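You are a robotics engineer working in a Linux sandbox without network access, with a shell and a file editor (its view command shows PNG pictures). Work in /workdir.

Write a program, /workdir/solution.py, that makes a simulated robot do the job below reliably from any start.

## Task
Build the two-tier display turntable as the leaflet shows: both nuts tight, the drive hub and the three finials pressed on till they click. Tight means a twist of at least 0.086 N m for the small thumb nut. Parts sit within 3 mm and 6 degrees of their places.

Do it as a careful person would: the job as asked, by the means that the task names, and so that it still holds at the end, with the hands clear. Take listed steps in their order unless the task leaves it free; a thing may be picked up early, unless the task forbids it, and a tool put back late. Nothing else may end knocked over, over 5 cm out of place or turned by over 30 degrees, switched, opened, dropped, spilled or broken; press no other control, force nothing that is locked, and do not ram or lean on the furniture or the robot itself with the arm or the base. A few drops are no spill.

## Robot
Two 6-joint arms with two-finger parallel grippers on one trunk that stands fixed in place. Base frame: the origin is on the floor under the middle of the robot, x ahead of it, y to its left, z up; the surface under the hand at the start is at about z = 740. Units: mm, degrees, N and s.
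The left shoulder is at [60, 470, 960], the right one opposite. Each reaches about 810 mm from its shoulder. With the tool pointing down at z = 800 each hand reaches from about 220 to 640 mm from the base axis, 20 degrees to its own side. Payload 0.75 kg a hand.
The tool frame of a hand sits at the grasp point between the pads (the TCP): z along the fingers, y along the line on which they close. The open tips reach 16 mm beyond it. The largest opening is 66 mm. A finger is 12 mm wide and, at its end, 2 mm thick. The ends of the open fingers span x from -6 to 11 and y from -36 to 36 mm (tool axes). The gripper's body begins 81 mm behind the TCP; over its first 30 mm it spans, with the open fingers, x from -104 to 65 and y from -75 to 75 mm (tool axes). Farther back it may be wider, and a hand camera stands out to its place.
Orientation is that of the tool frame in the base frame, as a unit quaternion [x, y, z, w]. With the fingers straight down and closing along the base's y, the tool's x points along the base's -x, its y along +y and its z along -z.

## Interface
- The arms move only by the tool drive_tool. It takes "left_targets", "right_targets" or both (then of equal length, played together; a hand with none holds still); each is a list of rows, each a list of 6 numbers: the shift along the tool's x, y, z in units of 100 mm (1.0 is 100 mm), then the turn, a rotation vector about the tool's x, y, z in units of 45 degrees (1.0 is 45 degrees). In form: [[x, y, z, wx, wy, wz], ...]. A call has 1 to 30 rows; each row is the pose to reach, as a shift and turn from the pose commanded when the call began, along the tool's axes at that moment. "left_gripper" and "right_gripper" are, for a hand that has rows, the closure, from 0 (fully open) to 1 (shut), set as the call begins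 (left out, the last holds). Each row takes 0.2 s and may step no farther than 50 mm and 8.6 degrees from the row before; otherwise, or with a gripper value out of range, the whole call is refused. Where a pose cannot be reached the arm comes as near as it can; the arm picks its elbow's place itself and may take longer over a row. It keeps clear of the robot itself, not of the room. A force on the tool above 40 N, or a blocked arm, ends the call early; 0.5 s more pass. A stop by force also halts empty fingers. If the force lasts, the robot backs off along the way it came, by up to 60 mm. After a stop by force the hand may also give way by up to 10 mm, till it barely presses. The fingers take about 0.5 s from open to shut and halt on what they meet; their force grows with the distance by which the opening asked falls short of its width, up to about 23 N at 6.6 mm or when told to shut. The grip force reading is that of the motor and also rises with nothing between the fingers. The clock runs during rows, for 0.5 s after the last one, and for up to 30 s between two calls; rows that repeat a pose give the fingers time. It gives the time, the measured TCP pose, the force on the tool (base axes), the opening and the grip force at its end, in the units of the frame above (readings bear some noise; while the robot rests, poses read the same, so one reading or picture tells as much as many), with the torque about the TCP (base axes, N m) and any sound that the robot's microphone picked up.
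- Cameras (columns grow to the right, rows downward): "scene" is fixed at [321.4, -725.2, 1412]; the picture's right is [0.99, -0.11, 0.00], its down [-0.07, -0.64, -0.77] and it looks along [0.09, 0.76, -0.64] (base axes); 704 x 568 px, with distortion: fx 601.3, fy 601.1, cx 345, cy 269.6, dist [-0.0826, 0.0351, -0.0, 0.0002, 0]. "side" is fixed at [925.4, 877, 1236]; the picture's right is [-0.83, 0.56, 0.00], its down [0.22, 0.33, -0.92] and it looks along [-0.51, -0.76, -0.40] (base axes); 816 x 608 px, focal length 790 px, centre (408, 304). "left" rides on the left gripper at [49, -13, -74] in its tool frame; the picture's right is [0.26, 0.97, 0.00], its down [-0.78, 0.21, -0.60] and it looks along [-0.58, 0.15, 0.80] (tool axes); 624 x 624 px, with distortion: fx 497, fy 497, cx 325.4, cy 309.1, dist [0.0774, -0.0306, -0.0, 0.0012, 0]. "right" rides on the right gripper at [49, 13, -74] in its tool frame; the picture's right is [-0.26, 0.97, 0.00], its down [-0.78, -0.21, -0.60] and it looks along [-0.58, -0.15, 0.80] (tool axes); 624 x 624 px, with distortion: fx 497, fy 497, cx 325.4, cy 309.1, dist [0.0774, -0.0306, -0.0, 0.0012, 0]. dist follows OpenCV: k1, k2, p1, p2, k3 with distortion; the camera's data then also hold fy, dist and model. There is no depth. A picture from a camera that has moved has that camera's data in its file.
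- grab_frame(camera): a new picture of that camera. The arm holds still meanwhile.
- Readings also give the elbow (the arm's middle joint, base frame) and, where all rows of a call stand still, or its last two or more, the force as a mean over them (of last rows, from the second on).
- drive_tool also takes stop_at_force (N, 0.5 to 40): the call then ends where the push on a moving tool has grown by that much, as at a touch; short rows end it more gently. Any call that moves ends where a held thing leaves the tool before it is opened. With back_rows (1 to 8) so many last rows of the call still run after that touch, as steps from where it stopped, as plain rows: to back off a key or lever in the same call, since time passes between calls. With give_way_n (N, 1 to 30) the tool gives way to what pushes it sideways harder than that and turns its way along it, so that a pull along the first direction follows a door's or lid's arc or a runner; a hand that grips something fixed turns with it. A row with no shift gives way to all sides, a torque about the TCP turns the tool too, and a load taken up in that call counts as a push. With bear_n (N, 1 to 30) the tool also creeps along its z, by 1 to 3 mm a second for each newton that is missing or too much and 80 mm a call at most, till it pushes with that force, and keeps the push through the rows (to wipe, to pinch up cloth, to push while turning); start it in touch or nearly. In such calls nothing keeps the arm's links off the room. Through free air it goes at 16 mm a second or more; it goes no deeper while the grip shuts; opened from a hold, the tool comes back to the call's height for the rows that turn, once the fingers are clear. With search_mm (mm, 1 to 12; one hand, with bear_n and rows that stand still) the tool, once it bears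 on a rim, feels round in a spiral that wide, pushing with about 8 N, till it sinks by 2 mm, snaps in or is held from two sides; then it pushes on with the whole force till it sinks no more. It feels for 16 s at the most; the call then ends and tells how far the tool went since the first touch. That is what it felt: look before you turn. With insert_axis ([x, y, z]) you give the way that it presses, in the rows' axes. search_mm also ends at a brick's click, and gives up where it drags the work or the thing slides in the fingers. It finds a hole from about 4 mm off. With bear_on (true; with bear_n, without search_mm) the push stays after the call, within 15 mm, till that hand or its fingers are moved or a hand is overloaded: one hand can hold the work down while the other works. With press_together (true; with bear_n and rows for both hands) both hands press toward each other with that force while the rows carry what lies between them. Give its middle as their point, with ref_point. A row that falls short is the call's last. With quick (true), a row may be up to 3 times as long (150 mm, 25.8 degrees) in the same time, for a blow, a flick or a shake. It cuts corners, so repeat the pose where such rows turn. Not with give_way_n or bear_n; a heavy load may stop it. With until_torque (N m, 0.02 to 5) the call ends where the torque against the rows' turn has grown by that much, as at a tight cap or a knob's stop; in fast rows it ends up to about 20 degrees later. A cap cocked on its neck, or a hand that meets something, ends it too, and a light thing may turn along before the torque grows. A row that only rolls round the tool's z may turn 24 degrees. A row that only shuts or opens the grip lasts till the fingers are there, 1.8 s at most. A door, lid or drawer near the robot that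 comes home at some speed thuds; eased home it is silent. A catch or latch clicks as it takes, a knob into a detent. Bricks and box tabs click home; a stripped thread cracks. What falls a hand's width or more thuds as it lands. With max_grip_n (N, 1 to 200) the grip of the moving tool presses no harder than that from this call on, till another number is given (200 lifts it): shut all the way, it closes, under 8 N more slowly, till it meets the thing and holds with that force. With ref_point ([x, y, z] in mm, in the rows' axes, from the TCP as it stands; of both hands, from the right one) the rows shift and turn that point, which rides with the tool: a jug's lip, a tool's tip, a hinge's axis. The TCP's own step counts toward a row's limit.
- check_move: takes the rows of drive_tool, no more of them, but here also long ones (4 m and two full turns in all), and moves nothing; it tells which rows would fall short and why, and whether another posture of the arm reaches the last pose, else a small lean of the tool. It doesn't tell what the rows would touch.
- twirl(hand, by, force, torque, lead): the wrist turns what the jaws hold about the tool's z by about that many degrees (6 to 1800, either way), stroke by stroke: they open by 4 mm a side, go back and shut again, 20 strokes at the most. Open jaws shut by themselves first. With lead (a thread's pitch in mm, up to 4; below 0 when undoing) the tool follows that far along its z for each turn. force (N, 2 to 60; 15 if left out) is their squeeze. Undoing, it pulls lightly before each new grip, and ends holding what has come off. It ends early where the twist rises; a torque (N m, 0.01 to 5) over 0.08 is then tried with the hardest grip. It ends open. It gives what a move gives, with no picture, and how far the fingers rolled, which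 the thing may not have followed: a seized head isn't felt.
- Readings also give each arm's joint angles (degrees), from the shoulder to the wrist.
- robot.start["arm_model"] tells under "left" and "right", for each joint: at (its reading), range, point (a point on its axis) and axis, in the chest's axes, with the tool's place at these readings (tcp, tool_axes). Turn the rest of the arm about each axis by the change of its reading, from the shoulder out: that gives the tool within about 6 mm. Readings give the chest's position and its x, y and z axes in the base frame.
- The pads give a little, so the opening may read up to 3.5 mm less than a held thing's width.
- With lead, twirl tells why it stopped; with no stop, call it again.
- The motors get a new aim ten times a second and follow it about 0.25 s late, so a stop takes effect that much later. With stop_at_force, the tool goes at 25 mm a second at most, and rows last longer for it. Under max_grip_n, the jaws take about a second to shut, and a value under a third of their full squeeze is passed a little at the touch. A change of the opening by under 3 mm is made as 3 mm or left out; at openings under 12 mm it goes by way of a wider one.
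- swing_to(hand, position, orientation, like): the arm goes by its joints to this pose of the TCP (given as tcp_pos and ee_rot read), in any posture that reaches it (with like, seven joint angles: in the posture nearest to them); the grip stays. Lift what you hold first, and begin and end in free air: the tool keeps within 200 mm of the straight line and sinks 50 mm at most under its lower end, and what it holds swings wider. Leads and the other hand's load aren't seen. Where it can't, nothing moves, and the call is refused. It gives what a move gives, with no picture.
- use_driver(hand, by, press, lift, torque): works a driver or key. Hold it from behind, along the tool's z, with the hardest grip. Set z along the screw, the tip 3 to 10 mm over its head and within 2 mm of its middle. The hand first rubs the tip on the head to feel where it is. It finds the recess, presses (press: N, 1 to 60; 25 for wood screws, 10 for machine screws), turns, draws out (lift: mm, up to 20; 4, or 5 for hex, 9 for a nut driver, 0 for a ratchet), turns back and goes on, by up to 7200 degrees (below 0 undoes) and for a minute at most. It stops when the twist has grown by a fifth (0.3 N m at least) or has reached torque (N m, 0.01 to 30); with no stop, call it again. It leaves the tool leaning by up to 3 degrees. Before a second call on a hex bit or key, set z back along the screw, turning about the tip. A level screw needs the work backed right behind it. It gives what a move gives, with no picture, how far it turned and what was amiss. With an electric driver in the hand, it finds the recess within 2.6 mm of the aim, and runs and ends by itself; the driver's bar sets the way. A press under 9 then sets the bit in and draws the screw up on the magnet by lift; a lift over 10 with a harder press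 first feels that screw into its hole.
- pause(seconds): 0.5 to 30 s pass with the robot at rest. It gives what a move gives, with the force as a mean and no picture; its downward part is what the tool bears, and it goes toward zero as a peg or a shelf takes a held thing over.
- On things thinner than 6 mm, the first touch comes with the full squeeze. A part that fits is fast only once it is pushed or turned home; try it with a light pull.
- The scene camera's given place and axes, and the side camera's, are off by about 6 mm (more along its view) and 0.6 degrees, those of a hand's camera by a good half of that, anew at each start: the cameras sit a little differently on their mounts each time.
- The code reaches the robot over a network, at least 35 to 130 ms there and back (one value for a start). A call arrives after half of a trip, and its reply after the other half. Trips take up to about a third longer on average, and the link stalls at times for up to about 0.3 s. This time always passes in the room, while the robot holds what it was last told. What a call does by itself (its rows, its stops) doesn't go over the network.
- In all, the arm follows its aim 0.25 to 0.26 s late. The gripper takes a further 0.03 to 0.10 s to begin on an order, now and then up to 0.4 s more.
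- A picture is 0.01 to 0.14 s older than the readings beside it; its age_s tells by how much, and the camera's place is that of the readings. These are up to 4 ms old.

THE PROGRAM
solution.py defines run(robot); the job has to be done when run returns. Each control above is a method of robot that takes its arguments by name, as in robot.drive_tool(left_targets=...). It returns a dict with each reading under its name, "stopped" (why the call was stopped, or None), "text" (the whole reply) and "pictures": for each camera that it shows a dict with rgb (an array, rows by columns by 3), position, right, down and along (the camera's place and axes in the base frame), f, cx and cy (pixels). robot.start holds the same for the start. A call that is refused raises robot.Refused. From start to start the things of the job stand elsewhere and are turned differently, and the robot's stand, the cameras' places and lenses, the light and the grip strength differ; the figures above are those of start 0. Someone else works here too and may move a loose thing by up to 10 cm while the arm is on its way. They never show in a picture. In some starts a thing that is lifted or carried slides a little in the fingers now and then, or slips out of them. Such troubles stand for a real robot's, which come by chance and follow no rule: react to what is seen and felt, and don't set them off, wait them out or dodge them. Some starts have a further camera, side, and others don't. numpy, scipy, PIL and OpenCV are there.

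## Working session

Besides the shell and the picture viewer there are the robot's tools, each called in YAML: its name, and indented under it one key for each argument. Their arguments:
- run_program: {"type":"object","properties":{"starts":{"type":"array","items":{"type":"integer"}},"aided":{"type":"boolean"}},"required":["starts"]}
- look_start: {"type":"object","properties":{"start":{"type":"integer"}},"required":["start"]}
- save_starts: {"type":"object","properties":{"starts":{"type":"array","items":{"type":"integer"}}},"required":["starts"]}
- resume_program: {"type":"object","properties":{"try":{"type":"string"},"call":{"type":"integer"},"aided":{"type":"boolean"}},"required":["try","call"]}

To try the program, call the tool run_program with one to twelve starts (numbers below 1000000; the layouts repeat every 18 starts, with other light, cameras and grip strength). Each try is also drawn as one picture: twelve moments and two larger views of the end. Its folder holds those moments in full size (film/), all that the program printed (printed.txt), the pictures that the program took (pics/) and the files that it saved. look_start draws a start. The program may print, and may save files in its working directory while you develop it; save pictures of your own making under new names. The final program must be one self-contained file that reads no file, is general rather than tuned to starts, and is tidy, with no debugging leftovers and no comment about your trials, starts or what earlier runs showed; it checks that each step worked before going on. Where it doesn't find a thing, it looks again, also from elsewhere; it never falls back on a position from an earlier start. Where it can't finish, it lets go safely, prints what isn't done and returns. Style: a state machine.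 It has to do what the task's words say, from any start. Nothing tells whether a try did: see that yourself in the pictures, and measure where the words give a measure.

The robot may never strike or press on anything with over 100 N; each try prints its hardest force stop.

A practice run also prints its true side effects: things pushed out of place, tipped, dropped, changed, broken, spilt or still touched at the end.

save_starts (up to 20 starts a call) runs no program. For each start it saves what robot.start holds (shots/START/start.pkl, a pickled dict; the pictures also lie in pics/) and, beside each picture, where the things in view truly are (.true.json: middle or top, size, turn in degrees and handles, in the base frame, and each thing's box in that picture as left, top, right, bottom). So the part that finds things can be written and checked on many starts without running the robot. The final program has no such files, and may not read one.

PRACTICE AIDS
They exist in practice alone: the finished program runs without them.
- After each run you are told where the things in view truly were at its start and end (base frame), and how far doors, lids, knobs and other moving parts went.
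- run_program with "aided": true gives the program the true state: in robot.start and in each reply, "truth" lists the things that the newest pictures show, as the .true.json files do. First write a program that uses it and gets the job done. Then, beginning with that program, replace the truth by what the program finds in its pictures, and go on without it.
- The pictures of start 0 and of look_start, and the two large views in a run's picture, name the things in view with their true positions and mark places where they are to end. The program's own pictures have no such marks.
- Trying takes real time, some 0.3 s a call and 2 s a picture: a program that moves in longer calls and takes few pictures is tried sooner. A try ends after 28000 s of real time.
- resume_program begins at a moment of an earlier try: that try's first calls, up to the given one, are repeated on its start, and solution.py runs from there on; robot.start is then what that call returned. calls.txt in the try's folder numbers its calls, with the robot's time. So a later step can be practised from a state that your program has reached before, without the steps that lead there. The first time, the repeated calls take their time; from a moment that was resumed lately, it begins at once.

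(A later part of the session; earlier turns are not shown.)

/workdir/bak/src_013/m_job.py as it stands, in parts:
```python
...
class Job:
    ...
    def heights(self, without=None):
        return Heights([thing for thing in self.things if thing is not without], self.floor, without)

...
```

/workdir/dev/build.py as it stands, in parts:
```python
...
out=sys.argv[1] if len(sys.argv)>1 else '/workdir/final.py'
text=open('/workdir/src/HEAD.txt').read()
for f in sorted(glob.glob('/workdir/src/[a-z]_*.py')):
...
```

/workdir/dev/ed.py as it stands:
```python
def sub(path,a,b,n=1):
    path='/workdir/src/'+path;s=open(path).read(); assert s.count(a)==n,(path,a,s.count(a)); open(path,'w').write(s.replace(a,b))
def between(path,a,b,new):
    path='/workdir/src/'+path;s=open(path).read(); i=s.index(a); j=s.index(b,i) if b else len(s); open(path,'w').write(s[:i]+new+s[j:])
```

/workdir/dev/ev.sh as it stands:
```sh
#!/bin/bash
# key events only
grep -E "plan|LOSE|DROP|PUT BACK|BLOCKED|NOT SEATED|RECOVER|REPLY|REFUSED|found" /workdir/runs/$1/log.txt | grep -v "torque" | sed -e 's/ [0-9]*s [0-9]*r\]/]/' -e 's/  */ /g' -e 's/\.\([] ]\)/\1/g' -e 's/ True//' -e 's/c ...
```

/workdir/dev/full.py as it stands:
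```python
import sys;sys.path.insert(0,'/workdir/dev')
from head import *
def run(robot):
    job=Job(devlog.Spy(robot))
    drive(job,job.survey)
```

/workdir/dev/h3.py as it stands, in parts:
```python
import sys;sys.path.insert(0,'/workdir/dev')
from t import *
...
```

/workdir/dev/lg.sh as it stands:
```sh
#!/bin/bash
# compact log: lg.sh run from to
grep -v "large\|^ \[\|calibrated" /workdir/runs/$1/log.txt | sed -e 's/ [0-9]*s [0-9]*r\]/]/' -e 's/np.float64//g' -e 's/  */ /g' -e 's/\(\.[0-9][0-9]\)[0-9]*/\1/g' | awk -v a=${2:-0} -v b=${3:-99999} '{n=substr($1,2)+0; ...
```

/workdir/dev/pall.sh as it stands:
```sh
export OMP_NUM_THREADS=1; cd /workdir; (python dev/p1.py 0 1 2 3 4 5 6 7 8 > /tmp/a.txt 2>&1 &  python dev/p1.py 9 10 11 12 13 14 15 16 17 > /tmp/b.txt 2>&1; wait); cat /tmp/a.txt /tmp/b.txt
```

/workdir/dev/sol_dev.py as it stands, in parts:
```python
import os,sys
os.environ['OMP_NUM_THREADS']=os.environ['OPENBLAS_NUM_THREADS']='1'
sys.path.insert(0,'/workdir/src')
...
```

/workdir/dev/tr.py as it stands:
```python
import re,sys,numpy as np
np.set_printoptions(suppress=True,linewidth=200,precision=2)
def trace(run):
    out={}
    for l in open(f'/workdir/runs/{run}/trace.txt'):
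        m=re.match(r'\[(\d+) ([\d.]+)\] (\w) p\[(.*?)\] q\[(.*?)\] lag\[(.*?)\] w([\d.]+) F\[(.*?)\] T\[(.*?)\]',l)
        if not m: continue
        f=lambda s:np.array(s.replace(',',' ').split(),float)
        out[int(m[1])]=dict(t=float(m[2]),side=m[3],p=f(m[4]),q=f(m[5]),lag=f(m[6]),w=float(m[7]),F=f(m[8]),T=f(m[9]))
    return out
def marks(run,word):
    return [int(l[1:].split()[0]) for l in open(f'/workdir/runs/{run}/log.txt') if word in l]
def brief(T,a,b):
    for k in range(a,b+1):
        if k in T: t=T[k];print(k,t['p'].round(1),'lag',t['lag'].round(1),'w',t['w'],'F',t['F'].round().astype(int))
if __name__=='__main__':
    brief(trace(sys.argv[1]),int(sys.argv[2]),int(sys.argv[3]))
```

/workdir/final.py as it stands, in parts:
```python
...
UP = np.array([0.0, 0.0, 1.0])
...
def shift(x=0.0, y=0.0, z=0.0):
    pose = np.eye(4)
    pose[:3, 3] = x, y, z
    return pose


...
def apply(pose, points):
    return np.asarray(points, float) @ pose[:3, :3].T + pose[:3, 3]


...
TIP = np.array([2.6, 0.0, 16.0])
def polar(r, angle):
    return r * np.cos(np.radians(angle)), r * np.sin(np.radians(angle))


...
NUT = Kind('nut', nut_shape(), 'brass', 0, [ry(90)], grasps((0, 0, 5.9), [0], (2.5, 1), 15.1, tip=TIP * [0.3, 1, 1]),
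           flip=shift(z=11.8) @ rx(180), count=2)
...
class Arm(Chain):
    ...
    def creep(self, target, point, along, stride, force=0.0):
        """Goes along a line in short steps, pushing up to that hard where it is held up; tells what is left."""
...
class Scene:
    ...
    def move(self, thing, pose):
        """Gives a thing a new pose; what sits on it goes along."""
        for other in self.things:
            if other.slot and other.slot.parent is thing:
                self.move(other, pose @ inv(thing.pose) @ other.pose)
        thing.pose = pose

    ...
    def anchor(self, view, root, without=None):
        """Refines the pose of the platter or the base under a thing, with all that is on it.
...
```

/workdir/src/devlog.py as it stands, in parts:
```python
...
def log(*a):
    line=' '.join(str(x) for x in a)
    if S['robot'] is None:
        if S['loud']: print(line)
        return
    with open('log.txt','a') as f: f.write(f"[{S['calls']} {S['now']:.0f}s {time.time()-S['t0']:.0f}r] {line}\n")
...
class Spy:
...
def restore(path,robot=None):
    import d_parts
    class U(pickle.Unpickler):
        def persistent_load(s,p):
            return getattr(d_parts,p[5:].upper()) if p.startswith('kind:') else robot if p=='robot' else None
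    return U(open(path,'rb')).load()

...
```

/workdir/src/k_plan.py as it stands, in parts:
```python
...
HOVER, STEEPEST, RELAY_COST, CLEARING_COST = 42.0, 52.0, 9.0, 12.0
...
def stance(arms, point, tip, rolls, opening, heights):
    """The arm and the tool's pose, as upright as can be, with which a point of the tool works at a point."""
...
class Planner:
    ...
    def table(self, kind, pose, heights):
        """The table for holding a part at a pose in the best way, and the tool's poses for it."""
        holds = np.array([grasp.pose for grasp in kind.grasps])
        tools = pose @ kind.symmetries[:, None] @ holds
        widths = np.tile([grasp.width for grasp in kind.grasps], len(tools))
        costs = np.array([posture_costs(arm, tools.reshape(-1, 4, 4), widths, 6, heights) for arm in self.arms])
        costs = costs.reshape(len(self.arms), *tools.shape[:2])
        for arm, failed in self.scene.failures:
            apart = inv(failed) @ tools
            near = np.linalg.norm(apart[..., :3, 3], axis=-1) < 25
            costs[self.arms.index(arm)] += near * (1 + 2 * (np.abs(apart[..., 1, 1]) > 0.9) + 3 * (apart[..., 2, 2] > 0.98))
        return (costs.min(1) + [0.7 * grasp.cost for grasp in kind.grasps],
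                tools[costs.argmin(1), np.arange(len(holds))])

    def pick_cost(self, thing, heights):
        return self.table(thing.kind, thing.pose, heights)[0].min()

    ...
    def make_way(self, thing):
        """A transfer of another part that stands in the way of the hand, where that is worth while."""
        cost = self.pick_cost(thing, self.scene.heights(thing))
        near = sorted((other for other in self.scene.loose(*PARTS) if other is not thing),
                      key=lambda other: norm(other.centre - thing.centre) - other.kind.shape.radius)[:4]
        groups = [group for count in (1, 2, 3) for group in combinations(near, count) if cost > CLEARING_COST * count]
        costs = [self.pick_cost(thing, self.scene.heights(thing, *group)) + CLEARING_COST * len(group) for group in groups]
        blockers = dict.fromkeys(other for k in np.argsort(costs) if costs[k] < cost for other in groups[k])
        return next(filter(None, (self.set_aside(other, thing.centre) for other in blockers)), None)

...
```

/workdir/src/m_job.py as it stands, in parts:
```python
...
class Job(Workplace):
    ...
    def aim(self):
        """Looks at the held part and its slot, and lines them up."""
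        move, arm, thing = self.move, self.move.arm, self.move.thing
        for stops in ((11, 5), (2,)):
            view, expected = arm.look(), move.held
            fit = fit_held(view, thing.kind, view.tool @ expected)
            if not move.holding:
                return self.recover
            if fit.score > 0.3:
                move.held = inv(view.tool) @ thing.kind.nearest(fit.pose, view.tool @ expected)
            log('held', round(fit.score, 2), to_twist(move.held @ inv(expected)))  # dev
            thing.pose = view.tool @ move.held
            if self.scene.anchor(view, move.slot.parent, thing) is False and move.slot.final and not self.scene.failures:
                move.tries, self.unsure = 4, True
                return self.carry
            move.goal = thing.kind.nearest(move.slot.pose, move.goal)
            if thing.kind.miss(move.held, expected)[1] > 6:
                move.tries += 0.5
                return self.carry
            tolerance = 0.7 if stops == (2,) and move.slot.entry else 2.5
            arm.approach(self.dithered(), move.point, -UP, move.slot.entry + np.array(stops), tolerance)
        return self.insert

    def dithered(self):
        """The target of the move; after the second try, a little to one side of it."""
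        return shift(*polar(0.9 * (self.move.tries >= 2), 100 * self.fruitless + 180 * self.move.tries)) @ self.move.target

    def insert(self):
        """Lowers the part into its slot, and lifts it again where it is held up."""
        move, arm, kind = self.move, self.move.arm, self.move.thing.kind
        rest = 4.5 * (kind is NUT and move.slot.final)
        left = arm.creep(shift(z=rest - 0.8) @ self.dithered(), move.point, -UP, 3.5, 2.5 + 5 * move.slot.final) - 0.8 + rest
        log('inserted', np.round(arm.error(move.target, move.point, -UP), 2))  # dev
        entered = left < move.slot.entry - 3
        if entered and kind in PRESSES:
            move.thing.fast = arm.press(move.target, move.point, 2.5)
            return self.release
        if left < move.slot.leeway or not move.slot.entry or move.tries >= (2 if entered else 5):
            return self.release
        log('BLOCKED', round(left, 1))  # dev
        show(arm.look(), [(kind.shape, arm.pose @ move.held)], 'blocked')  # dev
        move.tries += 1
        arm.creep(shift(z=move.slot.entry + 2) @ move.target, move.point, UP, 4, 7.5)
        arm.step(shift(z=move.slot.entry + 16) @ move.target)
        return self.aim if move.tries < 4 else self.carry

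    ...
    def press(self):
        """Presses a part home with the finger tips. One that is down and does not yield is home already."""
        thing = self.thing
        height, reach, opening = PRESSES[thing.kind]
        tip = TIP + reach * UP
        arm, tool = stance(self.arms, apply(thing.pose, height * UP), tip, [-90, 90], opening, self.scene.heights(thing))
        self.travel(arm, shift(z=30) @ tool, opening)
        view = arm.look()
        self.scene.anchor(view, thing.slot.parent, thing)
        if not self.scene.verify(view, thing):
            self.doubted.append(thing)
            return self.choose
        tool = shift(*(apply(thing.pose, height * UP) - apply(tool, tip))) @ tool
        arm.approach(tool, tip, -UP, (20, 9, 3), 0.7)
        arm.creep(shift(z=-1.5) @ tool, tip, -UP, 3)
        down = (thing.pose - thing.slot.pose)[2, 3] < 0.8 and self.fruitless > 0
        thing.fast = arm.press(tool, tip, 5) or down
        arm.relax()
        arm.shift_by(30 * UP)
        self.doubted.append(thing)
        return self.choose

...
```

```bash
cd /workdir && export OMP_NUM_THREADS=1 && cat > /tmp/e.py <<'EOF'
import sys;sys.path.insert(0,'/workdir/dev')
from ed import *
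sub('k_plan.py',"""            costs[self.arms.index(arm)] += near * (1 + 2 * (np.abs(apart[..., 1, 1]) > 0.9) + 3 * (apart[..., 2, 2] > 0.98))
""","""            alike = 1 + 2 * (np.abs(apart[..., 1, 1]) > 0.9) + 3 * (apart[..., 2, 2] > 0.98)
            costs[self.arms.index(arm)] += near * alike
""")
sub('k_plan.py',"""        costs = [self.pick_cost(thing, self.scene.heights(thing, *group)) + CLEARING_COST * len(group) for group in groups]
""","""        costs = [self.pick_cost(thing, self.scene.heights(thing, *group)) + CLEARING_COST * len(group)
                 for group in groups]
""")
sub('m_job.py',"""            if self.scene.anchor(view, move.slot.parent, thing) is False and move.slot.final and not self.scene.failures:
""","""            adrift = self.scene.anchor(view, move.slot.parent, thing) is False
            if adrift and move.slot.final and not self.scene.failures:
""")
sub('m_job.py',"""        return shift(*polar(0.9 * (self.move.tries >= 2), 100 * self.fruitless + 180 * self.move.tries)) @ self.move.target
""","""        tries = self.move.tries
        return shift(*polar(0.9 * (tries >= 2), 100 * self.fruitless + 180 * tries)) @ self.move.target
""")
sub('m_job.py',"""        rest = 4.5 * (kind is NUT and move.slot.final)
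        left = arm.creep(shift(z=rest - 0.8) @ self.dithered(), move.point, -UP, 3.5, 2.5 + 5 * move.slot.final) - 0.8 + rest
""","""        rest, force = 4.5 * (kind is NUT and move.slot.final) - 0.8, 7.5 if move.slot.final else 2.5
        left = rest + arm.creep(shift(z=rest) @ self.dithered(), move.point, -UP, 3.5, force)
""")
sub('m_job.py',"""        tip = TIP + reach * UP
        arm, tool = stance(self.arms, apply(thing.pose, height * UP), tip, [-90, 90], opening, self.scene.heights(thing))
""","""        tip, heights = TIP + reach * UP, self.scene.heights(thing)
        arm, tool = stance(self.arms, apply(thing.pose, height * UP), tip, [-90, 90], opening, heights)
""")
EOF
python /tmp/e.py; python dev/build.py; cat > dev/head.py <<'EOF'
import os,sys,traceback
os.environ['OMP_NUM_THREADS']=os.environ['OPENBLAS_NUM_THREADS']='1'
sys.path.insert(0,'/workdir/src')
import devlog,m_job
from m_job import *
def resume(robot,run,n):
    spy=devlog.Spy(robot,n);job=devlog.restore(f'/workdir/runs/{run}/ck/{n:04d}.pkl',spy);return job
def drive(job,state,until=None):
    Refused=job.arms[0].robot.Refused
    while state and not (until and until(state)):
        try: state=state()
        except (Stopped,Refused,ValueError,cv2.error) as e:
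            if not isinstance(e,Stopped): print(traceback.format_exc());devlog.log('RECOVER EXC',repr(e)[:200])
            state=job.recover
    return state
EOF
timeout 570 bash dev/pall.sh | cut -c1-420
```

```text
unused: []
undefined: []
2701 lines
0 43s mot*:r30/6>30/6 nut:r45/6>45/6 rol*:r0/0>0/0 pil:r40/5>40/5 tie:r40/5>40/6 fin:r40/5>40/8
1 38s nut:r40/4>40/7 rol:l42/8>40/5 pil:r45/6>45/5 tie:r40/6>40/6 fin:r45/6>45/7 fin:l35/6>35/5
2 62s fin!:l20/2>20/2 mot*:r25/2>25/2 tie*:r5/0>5/0[317, -40, 768] fin:r40/8>40/6
3 67s mot*:l35/8>35/4 hub*:r5/0>5/0 bra:l45/6>45/7 pil:r35/4>35/5 tie*:r15/1>15/1[357, -46, 766] fin:r40/5>40/6 fin*:r5/0>5/0
4 69s hub*:r5/0>5/1 tie*:r15/1>15/1[317, 0, 769] fin:l40/6>40/5
5 83s fin!:l25/3>25/3 mot*:l35/7>35/3 nut*:r0/0>0/0 pil!:l50/7>40/5 hub*:r30/8>30/4 pil:l40/5>50/7 tie*:r20/1>20/1[364, 1, 767] fin*:r5/0>5/0
6 73s mot*:r30/9>30/4 nut*:r0/0>0/0 hub*:r5/0>5/0 pil:l40/5>40/4 tie*:r15/1>15/1[365, -49, 768] fin:r40/5>40/6
7 56s fin!:l20/2>20/2 tie*:r20/1>20/1[368, 4, 769] fin*:r5/0>5/0
8 36s tie:l45/8>45/6 fin:l40/8>40/5
9 65s mot*:r25/9>25/2 nut:r40/4>40/7 nut*:r0/0>0/0 tie*:r15/1>15/1[367, -40, 771] fin:r40/5>40/6 fin*:r5/0>5/0 fin*:r5/1>5/0
10 42s mot*:r25/2>25/2 nut:r30/13>30/3 bra:l35/5>35/5
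11 57s mot*:r4/1>5/0 tie*:r20/2>20/1[363, 5, 763] fin*:r5/1>5/0
12 58s mot*:r11/0>10/0 pil:l35/5>35/3 tie*:r20/2>20/1[361, -1, 767] fin*:r5/0>5/0 fin*:r5/0>5/0
13 86s fin!:l40/9>40/7 pil!:l45/6>45/6 mot*:l25/3>25/2 nut*:r0/0>0/0 hub*:r5/0>5/1 bra*:l45/5>45/6 bra:l45/6>45/8 pil:l45/6>45/6 tie*:r35/6>35/4[415, 59, 768]
14 41s mot*:l30/9>30/3 tie:l45/8>45/6 fin:l40/6>40/5
15 61s fin!:l40/10>40/5 mot:l15/8>15/4 nut*:r0/0>0/0 hub:l35/6>35/4 pil:l35/5>35/3 tie*:r20/1>20/1[366, 7, 768] fin*:r5/0>5/0 fin*:r5/0>5/0
16 64s fin!:l25/4>25/3 mot*:r8/0>10/1 pil!:l50/7>40/5 hub:l30/5>30/4 pil:l40/5>50/7 tie*:r20/1>20/1[369, 0, 766] fin:l40/12>40/6
17 42s mot*:r15/1>15/1 nut*:r30/3>30/3 tie:l50/10>50/7 fin:l40/13>40/5 fin:l45/14>45/8
```

```bash
cd /workdir && cp dev/full.py solution.py && rm -rf bak/src_036 && cp -r src bak/src_036 && df -h /workdir | tail -1 && du -sh runs
```

```text
/dev/vda        252G  7.7G   74G  10% /
5.9G	runs
```

run_program:
  starts: [23,28,35,34,19,33]

```text
start 23: the program ran to its end; ended at 1785 s after 1296 calls; force stops 0; side effects: none; picture: runs/036_start23/film.png
truly, at the start (base frame, mm): green gear motor middle [658.0, 217.0, 767.0], turned -109.0 degrees; roller bracket middle [362.0, 123.0, 766.0], turned -180.0 degrees; orange roller middle [365.0, 35.0, 762.0], turned -176.0 degrees; roller bracket middle [361.0, 581.0, 766.0], turned 108.0 degrees; orange roller middle [365.0, -23.0, 762.0], turned -176.0 degrees; roller bracket middle [442.0, 311.0, 766.0], turned -23.0 degrees; orange roller middle [365.0, -81.0, 762.0], turned -176.0 degrees; roller bracket middle [326.0, 432.0, 766.0], turned 150.0 degrees; orange roller middle [365.0, -139.0, 762.0], turned -176.0 degrees; black platter middle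 [562.0, 517.0, 768.0], turned 34.0 degrees; pillar middle [505.0, 40.0, 788.0], turned -90.0 degrees; pillar middle [505.0, -10.0, 788.0], turned -90.0 degrees; pillar middle [505.0, -60.0, 788.0], turned -90.0 degrees; white upper tier middle [595.0, -120.0, 771.0], turned -90.0 degrees; small thumb nut middle [343.0, 184.0, 755.0], turned 15.0 degrees; small thumb nut middle [358.0, -176.0, 755.0], turned 52.0 degrees
truly, at the end (base frame, mm): green gear motor middle [489.0, 164.0, 779.0], turned -90.0 degrees; roller bracket middle [442.0, 239.0, 778.0], turned 134.0 degrees; orange roller middle [441.0, 141.0, 791.0], turned -45.0 degrees; roller bracket middle [441.0, 142.0, 778.0], turned 45.0 degrees; orange roller middle [537.0, 237.0, 791.0], turned -45.0 degrees; roller bracket middle [538.0, 237.0, 778.0], turned -135.0 degrees; orange roller middle [537.0, 141.0, 791.0], turned -135.0 degrees; roller bracket middle [537.0, 142.0, 778.0], turned 135.0 degrees; orange roller middle [442.0, 238.0, 791.0], turned 44.0 degrees; black platter middle [489.0, 189.0, 813.0], turned 0.0 degrees; pillar middle [534.0, 163.0, 848.0], turned -70.0 degrees; pillar middle [488.0, 241.0, 848.0], turned -73.0 degrees; pillar middle [444.0, 162.0, 848.0], turned -1.0 degrees; white upper tier middle [488.0, 188.0, 883.0], turned 1.0 degrees; small thumb nut middle [461.0, 176.0, 787.0], turned 30.0 degrees; small thumb nut middle [518.0, 176.0, 787.0], turned 149.0 degrees

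start 28: the program ran to its end; ended at 1786 s after 1379 calls; force stops 2, the hardest at 40 N; side effects: none; picture: runs/036_start28/film.png
truly, at the start (base frame, mm): green gear motor middle [618.0, -157.0, 767.0], turned -173.0 degrees; roller bracket middle [367.0, 336.0, 766.0], turned 125.0 degrees; orange roller middle [365.0, -165.0, 762.0], turned 173.0 degrees; roller bracket middle [479.0, 364.0, 766.0], turned 119.0 degrees; orange roller middle [365.0, -223.0, 762.0], turned 173.0 degrees; roller bracket middle [551.0, 118.0, 766.0], turned 107.0 degrees; orange roller middle [365.0, -281.0, 762.0], turned 173.0 degrees; roller bracket middle [410.0, 390.0, 766.0], turned -123.0 degrees; orange roller middle [365.0, -339.0, 762.0], turned 173.0 degrees; black platter middle [530.0, 235.0, 771.0], turned -90.0 degrees; pillar middle [505.0, -160.0, 788.0], turned -90.0 degrees; pillar middle [505.0, -210.0, 788.0], turned -90.0 degrees; pillar middle [505.0, -260.0, 788.0], turned -90.0 degrees; white upper tier middle [595.0, -320.0, 771.0], turned -90.0 degrees; small thumb nut middle [367.0, -12.0, 755.0], turned -119.0 degrees; small thumb nut middle [611.0, -59.0, 755.0], turned 69.0 degrees
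truly, at the end (base frame, mm): green gear motor middle [475.0, -46.0, 779.0], turned -90.0 degrees; roller bracket middle [524.0, -69.0, 778.0], turned -45.0 degrees; orange roller middle [428.0, -69.0, 791.0], turned -45.0 degrees; roller bracket middle [522.0, 27.0, 778.0], turned 45.0 degrees; orange roller middle [523.0, 28.0, 791.0], turned -45.0 degrees; roller bracket middle [427.0, -70.0, 778.0], turned 45.0 degrees; orange roller middle [523.0, -68.0, 791.0], turned 45.0 degrees; roller bracket middle [427.0, 27.0, 778.0], turned 136.0 degrees; orange roller middle [427.0, 27.0, 791.0], turned 46.0 degrees; black platter middle [474.0, -22.0, 813.0], turned -118.0 degrees; pillar middle [472.0, 29.0, 848.0], turned -76.0 degrees; pillar middle [520.0, -46.0, 848.0], turned -75.0 degrees; pillar middle [430.0, -51.0, 848.0], turned -59.0 degrees; white upper tier middle [474.0, -23.0, 883.0], turned 3.0 degrees; small thumb nut middle [446.0, -35.0, 787.0], turned -157.0 degrees; small thumb nut middle [504.0, -35.0, 787.0], turned 49.0 degrees

start 35: the program ran to its end; ended at 1664 s after 1165 calls; force stops 1, the hardest at 43 N; side effects: none; picture: runs/036_start35/film.png
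truly, at the start (base frame, mm): green gear motor middle [435.0, -130.0, 767.0], turned 15.0 degrees; roller bracket middle [336.0, 449.0, 766.0], turned -171.0 degrees; orange roller middle [365.0, 135.0, 762.0], turned -155.0 degrees; roller bracket middle [299.0, 232.0, 766.0], turned -119.0 degrees; orange roller middle [365.0, 77.0, 762.0], turned -154.0 degrees; roller bracket middle [492.0, 413.0, 766.0], turned -73.0 degrees; orange roller middle [365.0, 19.0, 762.0], turned -154.0 degrees; roller bracket middle [331.0, 660.0, 766.0], turned -72.0 degrees; orange roller middle [365.0, -39.0, 762.0], turned -154.0 degrees; black platter middle [530.0, 606.0, 769.0], turned 109.0 degrees; pillar middle [505.0, 140.0, 788.0], turned -90.0 degrees; pillar middle [505.0, 90.0, 788.0], turned -90.0 degrees; pillar middle [505.0, 40.0, 788.0], turned -90.0 degrees; white upper tier middle [595.0, -20.0, 771.0], turned -90.0 degrees; small thumb nut middle [314.0, -35.0, 755.0], turned -122.0 degrees; small thumb nut middle [617.0, -112.0, 755.0], turned -66.0 degrees
truly, at the end (base frame, mm): green gear motor middle [490.0, 265.0, 779.0], turned -90.0 degrees; roller bracket middle [442.0, 339.0, 778.0], turned 135.0 degrees; orange roller middle [441.0, 242.0, 791.0], turned -44.0 degrees; roller bracket middle [537.0, 338.0, 778.0], turned -135.0 degrees; orange roller middle [442.0, 338.0, 791.0], turned 45.0 degrees; roller bracket middle [538.0, 242.0, 778.0], turned -45.0 degrees; orange roller middle [537.0, 338.0, 791.0], turned -44.0 degrees; roller bracket middle [442.0, 242.0, 778.0], turned 45.0 degrees; orange roller middle [538.0, 242.0, 791.0], turned -138.0 degrees; black platter middle [489.0, 289.0, 813.0], turned 119.0 degrees; pillar middle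 [444.0, 264.0, 848.0], turned -91.0 degrees; pillar middle [534.0, 263.0, 848.0], turned -50.0 degrees; pillar middle [490.0, 342.0, 848.0], turned -67.0 degrees; white upper tier middle [490.0, 290.0, 883.0], turned -1.0 degrees; small thumb nut middle [461.0, 276.0, 787.0], turned -102.0 degrees; small thumb nut middle [518.0, 276.0, 787.0], turned 79.0 degrees

start 34: the program ran to its end; ended at 1596 s after 1138 calls; force stops 0; side effects: none; picture: runs/036_start34/film.png
truly, at the start (base frame, mm): green gear motor middle [523.0, -259.0, 762.0], turned -82.0 degrees; roller bracket middle [344.0, 513.0, 766.0], turned 169.0 degrees; orange roller middle [365.0, 35.0, 762.0], turned 175.0 degrees; roller bracket middle [429.0, 335.0, 766.0], turned -178.0 degrees; orange roller middle [365.0, -23.0, 762.0], turned 175.0 degrees; roller bracket middle [473.0, 318.0, 766.0], turned 49.0 degrees; orange roller middle [365.0, -81.0, 762.0], turned 175.0 degrees; roller bracket middle [320.0, 334.0, 766.0], turned 101.0 degrees; orange roller middle [365.0, -139.0, 762.0], turned 175.0 degrees; black platter middle [528.0, 524.0, 767.0], turned -111.0 degrees; pillar middle [505.0, 40.0, 788.0], turned -90.0 degrees; pillar middle [505.0, -10.0, 788.0], turned -90.0 degrees; pillar middle [505.0, -60.0, 788.0], turned -90.0 degrees; white upper tier middle [595.0, -120.0, 771.0], turned -90.0 degrees; small thumb nut middle [328.0, 233.0, 755.0], turned -22.0 degrees; small thumb nut middle [475.0, 57.0, 755.0], turned -83.0 degrees
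truly, at the end (base frame, mm): green gear motor middle [491.0, 165.0, 779.0], turned -90.0 degrees; roller bracket middle [539.0, 142.0, 778.0], turned 134.0 degrees; orange roller middle [442.0, 142.0, 791.0], turned -46.0 degrees; roller bracket middle [442.0, 238.0, 778.0], turned 135.0 degrees; orange roller middle [539.0, 238.0, 791.0], turned -46.0 degrees; roller bracket middle [443.0, 142.0, 778.0], turned 44.0 degrees; orange roller middle [442.0, 238.0, 791.0], turned -135.0 degrees; roller bracket middle [539.0, 238.0, 778.0], turned 44.0 degrees; orange roller middle [539.0, 141.0, 791.0], turned -135.0 degrees; black platter middle [491.0, 191.0, 813.0], turned -119.0 degrees; pillar middle [489.0, 243.0, 848.0], turned -55.0 degrees; pillar middle [446.0, 164.0, 848.0], turned -89.0 degrees; pillar middle [536.0, 166.0, 848.0], turned -86.0 degrees; white upper tier middle [491.0, 191.0, 883.0], turned 1.0 degrees; small thumb nut middle [519.0, 176.0, 787.0], turned -16.0 degrees; small thumb nut middle [462.0, 176.0, 787.0], turned -64.0 degrees

start 19: the program ran to its end; ended at 1602 s after 1067 calls; force stops 0; side effects: none; picture: runs/036_start19/film.png
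truly, at the start (base frame, mm): green gear motor middle [310.0, 14.0, 767.0], turned 179.0 degrees; roller bracket middle [357.0, 77.0, 766.0], turned 162.0 degrees; orange roller middle [365.0, -65.0, 762.0], turned 6.0 degrees; roller bracket middle [295.0, 329.0, 766.0], turned -164.0 degrees; orange roller middle [365.0, -123.0, 762.0], turned 6.0 degrees; roller bracket middle [296.0, 425.0, 766.0], turned -82.0 degrees; orange roller middle [365.0, -181.0, 762.0], turned 6.0 degrees; roller bracket middle [344.0, 252.0, 766.0], turned -143.0 degrees; orange roller middle [365.0, -239.0, 762.0], turned 6.0 degrees; black platter middle [517.0, 432.0, 767.0], turned -13.0 degrees; pillar middle [505.0, -60.0, 788.0], turned -90.0 degrees; pillar middle [505.0, -110.0, 788.0], turned -90.0 degrees; pillar middle [505.0, -160.0, 788.0], turned -90.0 degrees; white upper tier middle [595.0, -220.0, 771.0], turned -90.0 degrees; small thumb nut middle [436.0, -326.0, 755.0], turned -45.0 degrees; small thumb nut middle [543.0, -317.0, 755.0], turned -23.0 degrees
truly, at the end (base frame, mm): green gear motor middle [489.0, 66.0, 779.0], turned -90.0 degrees; roller bracket middle [538.0, 42.0, 778.0], turned 135.0 degrees; orange roller middle [442.0, 138.0, 791.0], turned 47.0 degrees; roller bracket middle [441.0, 139.0, 778.0], turned 135.0 degrees; orange roller middle [538.0, 42.0, 791.0], turned -136.0 degrees; roller bracket middle [441.0, 42.0, 778.0], turned -134.0 degrees; orange roller middle [537.0, 138.0, 791.0], turned -45.0 degrees; roller bracket middle [537.0, 139.0, 778.0], turned -135.0 degrees; orange roller middle [440.0, 42.0, 791.0], turned 133.0 degrees; black platter middle [488.0, 90.0, 813.0], turned -119.0 degrees; pillar middle [487.0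, 142.0, 848.0], turned -66.0 degrees; pillar middle [443.0, 63.0, 848.0], turned -78.0 degrees; pillar middle [533.0, 64.0, 848.0], turned -162.0 degrees; white upper tier middle [488.0, 89.0, 883.0], turned 1.0 degrees; small thumb nut middle [518.0, 77.0, 787.0], turned 120.0 degrees; small thumb nut middle [460.0, 76.0, 787.0], turned 94.0 degrees

start 33: the program ran to its end; ended at 1687 s after 1198 calls; force stops 0; side effects: none; picture: runs/036_start33/film.png
truly, at the start (base frame, mm): green gear motor middle [648.0, 285.0, 767.0], turned 76.0 degrees; roller bracket middle [620.0, 201.0, 766.0], turned 159.0 degrees; orange roller middle [365.0, 35.0, 762.0], turned 177.0 degrees; roller bracket middle [477.0, 570.0, 766.0], turned -96.0 degrees; orange roller middle [365.0, -23.0, 762.0], turned 177.0 degrees; roller bracket middle [353.0, 254.0, 766.0], turned 11.0 degrees; orange roller middle [365.0, -81.0, 762.0], turned 177.0 degrees; roller bracket middle [288.0, 488.0, 766.0], turned -96.0 degrees; orange roller middle [365.0, -139.0, 762.0], turned 177.0 degrees; black platter middle [530.0, 435.0, 771.0], turned -90.0 degrees; pillar middle [505.0, 40.0, 788.0], turned -90.0 degrees; pillar middle [505.0, -10.0, 788.0], turned -90.0 degrees; pillar middle [505.0, -60.0, 788.0], turned -90.0 degrees; white upper tier middle [595.0, -120.0, 771.0], turned -90.0 degrees; small thumb nut middle [641.0, 151.0, 755.0], turned -70.0 degrees; small thumb nut middle [376.0, -177.0, 755.0], turned 77.0 degrees
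truly, at the end (base frame, mm): green gear motor middle [491.0, 165.0, 779.0], turned -90.0 degrees; roller bracket middle [538.0, 142.0, 778.0], turned 135.0 degrees; orange roller middle [442.0, 142.0, 791.0], turned -39.0 degrees; roller bracket middle [443.0, 142.0, 778.0], turned -135.0 degrees; orange roller middle [539.0, 237.0, 791.0], turned -45.0 degrees; roller bracket middle [443.0, 239.0, 778.0], turned -45.0 degrees; orange roller middle [539.0, 141.0, 791.0], turned 51.0 degrees; roller bracket middle [539.0, 238.0, 778.0], turned -135.0 degrees; orange roller middle [444.0, 238.0, 791.0], turned -136.0 degrees; black platter middle [492.0, 190.0, 813.0], turned -119.0 degrees; pillar middle [447.0, 163.0, 848.0], turned -73.0 degrees; pillar middle [491.0, 242.0, 848.0], turned -70.0 degrees; pillar middle [537.0, 165.0, 848.0], turned -58.0 degrees; white upper tier middle [491.0, 191.0, 883.0], turned 1.0 degrees; small thumb nut middle [462.0, 176.0, 787.0], turned 4.0 degrees; small thumb nut middle [519.0, 176.0, 787.0], turned 142.0 degrees
```

```bash
cd /workdir && for s in 23 28 35 34 19 33; do echo "== $s"; cat runs/036_start$s/printed.txt | tail -5; bash dev/ev.sh 036_start$s 66 | grep -v "plan\|heard: snap" | cut -c1-130; grep -c "heard: snap" runs/036_start$s/log.txt; done
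```

```text
== 23
[71] found finial [422 21 766] [0 0 2]
[78] found nut [ 361 -176 762] [ -0 0 -14]
[84] LOSE finial [571 65 765]
[93] found finial VAGUE [571 65 766] [-0 0 -0]
[99] found finial [571 65 765] [-0 -0 10]
[471] LOSE pillar [508 -61 795]
[476] found pillar [507 -61 795] [-0 -0 -1]
[1005] DROP GRASP
[1015] found pillar [ 429 -145 762] [-91 52 91]
[1021] LOSE pillar [ 430 -147 763]
[1030] found pillar VAGUE [ 429 -145 763] [-91 52 91]
[1036] found pillar [ 429 -145 762] [-91 52 91]
4
== 28
[71] found roller [ 369 -338 767] [-69 69 69]
[127] BLOCKED 4.2
[144] REPLY swing_to stopped (right hand): the force on the tool passed its limit at 40 N (the readings are fr
[144] RECOVER
[149] PUT BACK 2
[174] LOSE motor [302 -12 772]
[178] found motor [316 -0 772] [ 0 0 -60]
[687] BLOCKED 6.0
[703] BLOCKED 5.6
[1329] REPLY swing_to stopped (right hand): the force on the tool passed its limit at 40 N (the readings are f
[1329] RECOVER
4
== 35
[70] found motor [ 435 -131 768] [ -0 0 105]
[78] found finial [691 117 760] [-0 -0 6]
[84] found finial [633 138 759] [-0 -0 1]
[93] found nut [314 -36 757] [ 0 0 -9]
[1080] REPLY swing_to stopped (left hand): the force on the tool passed its limit at 43 N (the readings are fr
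[1080] RECOVER
[1105] REPLY swing_to None ['heard: pop']
5
== 34
[70] found finial [605 -13 755] [-0 0 1]
[78] found motor [ 526 -269 759] [16 -1 7]
[426] LOSE pillar [507 30 785]
[430] found pillar [507 30 785] [-0 0 0]
4
== 19
[69] found bracket [300 329 769] [-0 0 16]
[77] found finial [ 407 -217 763] [ 0 -0 -9]
[83] found nut [ 442 -325 759] [0 0 1]
4
== 33
[71] found bracket [289 494 768] [ 0 0 84]
[77] found finial [675 118 760] [-0 0 5]
[85] found finial [ 308 -194 762] [-0 -0 1]
[92] found roller [369 41 764] [-70 69 70]
[99] found roller [ 371 -132 764] [-69 69 70]
[105] found roller [370 -74 765] [-70 69 70]
[111] found roller [370 -17 765] [-70 69 69]
[600] LOSE bracket [477 577 768]
[604] found bracket [405 585 768] [ 0 -0 84]
4
```

View /workdir/runs/036_start28/film.png

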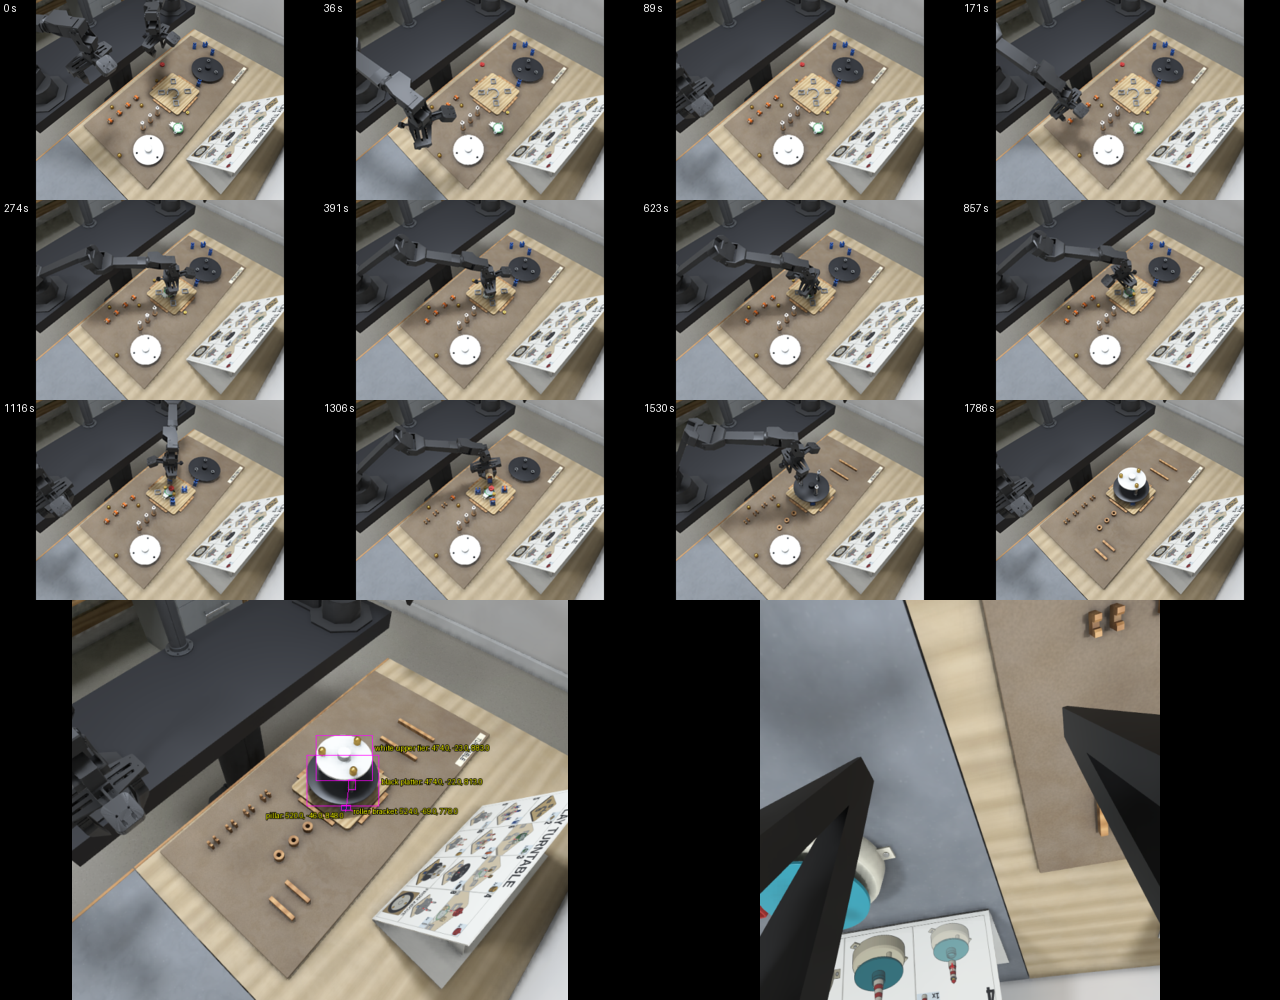

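```bash
cd /workdir && bash dev/lg.sh 036_start28 72 180; python dev/tr.py 036_start28 116 146 | cut -c1-200
```

```text
[73] relocate motor 0.6 333 [-0.6 0.44 0.58 0.32 0.26 0.07]
 step 32.0 [33.33 0.42]; step 24 [25.02 0.23];
[76] relocate motor 0.59 357 [-0.15 -0.25 -0.56 -0.18 0.03 0.07]
 creep 0.0 [17.37 0.95]; creep 0 [9.63 1.36]; creep 0 [1.95 0.43]; creep 0 [1.42 1.08];
[80] grip at [1.42 1.08]
[81] gripped 48.0 49.3
[86] held 0.62 [ 0.33 -0.27 -0.61 -0.23 0.12 -0.18]
 step 11 [11.45 0.88]; step 5 [5.11 1.07];
[89] held 0.62 [-0.01 -0.01 0.03 0.02 -0. -0. ]
 step 2 [1.91 0.9 ]; creep 0.0 [1.82 1.61]; creep 0 [1.9 1.89]; creep 2.5 [1.71 1.49];
[93] inserted [0.91 1.49]
[98] plan motor [315. 1. 772.] right to [493. -24. 766.] True costs 0.5 3.0 tilt 10
[100] relocate motor 0.54 383 [ 0.53 -0.29 0.16 -0.26 -0.21 -0.12]
 step 32.0 [33.1 1.17]; step 24 [24.33 1.28]; again [23.73 0.95];
[104] relocate motor 0.54 382 [-0.1 0.07 0.1 0.09 0.07 0.03]
 creep 0.0 [15.71 0.21]; creep 0 [7.08 1.16]; creep 0 [-1.04 1.7 ];
[107] grip at [-1.04 1.7 ]
[108] gripped 48.0 49.3
[113] held 0.68 [ 0.07 -0.16 -0.09 0.58 0.08 0.31]
[113] anchor base 0.84 329 [-0.24 0.3 0.34 -0.01 0.01 -0.02]
 step 22.5 [22.44 0.34]; step 16.5 [16.95 0.69];
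[116] held 0.68 [-0.05 0. 0.05 0.12 0.1 0.07]
[116] anchor base 0.84 314 [-0.02 -0.04 0.09 -0.04 0.04 -0.01]
 step 13.5 [11.84 1. ]; again [11.82 0.33]; creep 0.0 [9.51 0.23]; creep 0 [7.35 1.43]; creep 0 [5.14 1.26]; creep 0 [5.09 1.21]; creep 2.5 [5.16 0.95]; creep 5.0 [4.96 1.24]; creep 7.5 [5.01 1.35];
[127] inserted [4.21 1.35]
[127] BLOCKED 4.2
 creep 0.0 [5.65 0.28]; creep 0 [1.4 0.35]; creep 0 [0.39 1.67];
[134] held 0.69 [ 0.88 -0.04 -0.3 -0.27 -3.81 -0.18]
[134] anchor base 0.84 318 [-0.19 -0.34 0.46 -0.03 -0. 0.03]
 step 22.5 [18.38 5.71]; step 16.5 [14.15 3.39]; again [11.18 2.8 ]; again [11.5 5.27]; again [11.39 5.28]; again [11.53 5.31];
[142] held 0.7 [ 0.15 -0.06 -0.29 -0.18 -1.33 -0.01]
[142] anchor base 0.86 276 [-0.31 -0.31 0.12 -0.01 0.02 -0.03]
 step 13.5 [ 7.79 18.66];
[144] REPLY swing_to stopped (right hand): the force on the tool passed its limit at 40 N (the readings are from after the stop); the commanded pose i
[144] RECOVER
[149] PUT BACK 2
[151] held 0.68 [ 1.09 0.17 -0.44 0.07 -4.71 -2.92]
 step 11 [3.39 6.91]; step 5 [1.16 3.81]; again [3.76 0.69];
[156] held 0.69 [ 0.03 0. -0.04 0.01 -0.08 0.02]
 step 2 [-0.38 4.54]; again [-0.02 3.27]; again [5.69 4.47]; again [3.34 4.23]; again [0.36 1.24]; creep 0.0 [0.45 1.06];
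[165] inserted [-0.35 1.06]
[172] anchor base 0.84 973 [-13.55 -10.88 0.19 0.01 0.04 0.51]
[172] plan motor [302. -12. 772.] right to [479. -35. 766.] True costs 6.5 1.5 tilt 10
[174] relocate motor 0.05 378 [-0.37 9.9 -0.21 4.52 -2.99 -0.25]
[174] LOSE motor [302. -12. 772.]
[178] patch 178 [('motor', 0.55, 0.48)] [326. 6. 754.]
[178] found motor [316. -0. 772.] [ 0. 0. -60.]
[178] plan motor [316. -0. 772.] left to [300. 31. 754.] False costs 0.1 10.8 tilt 0
117 [492.9 -23.6 802.1] lag [-0.1  1.  -0.6 -0.3  0.9  0.3] w 48.0 F [-4 -4  3]
118 [493.  -23.2 802.2] lag [ 0.   3.  -0.1  0.   0.4 -0.1] w 48.0 F [ 2  2 -5]
119 [493.2 -22.7 802.1] lag [ 0.1  3.5 -0.2 -0.   0.4  0.1] w 48.0 F [16 18 -5]
120 [493.3 -23.4 801.3] lag [-0.1  1.   0.3 -0.   0.1  0. ] w 48.0 F [ 0 -1  1]
121 [493.1 -23.1 799. ] lag [-0.2  0.5  0.2  0.2  0.2  0. ] w 48.0 F [0 1 2]
122 [494.2 -22.  796.8] lag [-0.1  0.9  0.1 -0.   0.7  0.1] w 48.0 F [-9 -9  2]
123 [494.3 -22.6 794.6] lag [-0.1  1.3 -0.2 -0.3  0.3  0.1] w 48.0 F [12 12  6]
124 [494.3 -22.7 794.6] lag [-0.1  0.4  0.1 -0.2  0.2  0.1] w 48.0 F [6 5 9]
125 [494.1 -22.7 794.6] lag [-0.2  0.2  0.2 -0.1 -0.   0.1] w 48.0 F [-13 -14   3]
126 [494.3 -22.6 794.4] lag [-0.1 -0.2 -0.7  0.   0.2  0.1] w 48.0 F [12 12 14]
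127 [494.4 -22.5 794.5] lag [-0.2 -0.7 -0.4  0.2 -0.4  0.1] w 48.0 F [12 11 15]
129 [494.  -22.6 794.8] lag [-0.1  3.1  0.4 -0.   0.1  0. ] w 48.0 F [ 6  7 -6]
130 [493.1 -23.1 798.1] lag [-0.2  3.4  0.8 -0.1 -0.2  0.1] w 48.0 F [ 2  1 -6]
131 [493.1 -23.2 802.4] lag [-0.1  3.5  0.6 -0.   0.   0.1] w 48.0 F [ 0  0 -8]
132 [492.5 -24.3 803.4] lag [-0.1  3.3  0.1  0.1  0.1 -0.1] w 48.0 F [18 18 -4]
133 [493.6 -23.  818.5] lag [-0.2  3.7  0.1  0.   0.3 -0.3] w 48.0 F [-1  0 -7]
135 [493.6 -22.5 818.5] lag [-0.1  1.2  0.3 -0.   0.  -0.1] w 48.0 F [ -8 -10  -1]
136 [490.7 -27.  808.8] lag [-0.2 -0.4  1.  -0.1 -1.   0.2] w 48.0 F [-10 -12   5]
137 [492.7 -25.5 804.6] lag [-0.3  0.5 -0.4 -0.2  0.7  0.2] w 48.0 F [-5 -8  2]
138 [492.6 -25.  801.6] lag [-0.4  0.2 -0.4 -0.1 -0.2  0.1] w 48.0 F [17 14 11]
139 [492.  -27.1 801.9] lag [-0.4  0.3 -0.9 -0.4 -0.2  0.1] w 48.0 F [ -7 -11   4]
140 [492.1 -27.1 801.8] lag [-0.5  0.4 -1.3 -0.4  0.6 -0. ] w 48.0 F [-6 -9 11]
141 [492.  -27.1 801.9] lag [-0.6  0.9 -1.  -0.4  0.4 -0.2] w 48.0 F [ -7 -10   4]
143 [483.9 -37.  797.5] lag [-0.7 -3.6 -1.1 -0.3 -1.9  0.8] w 48.0 F [ 7  4 24]
144 [484.6 -36.1 802.6] lag [-0.8 -3.6 -2.1 -0.7 -1.4  1.4] w 48.0 F [-15 -16   0]
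145 [483.9 -37.1 797.7] lag [-0.4  1.7  0.8 -0.2 -0.9  0.2] w 48.0 F [19 18  0]
146 [483.9 -37.1 797.7] lag [-0.4  1.7  0.8 -0.2 -0.9  0.2] w 48.0 F [20 18  0]
```

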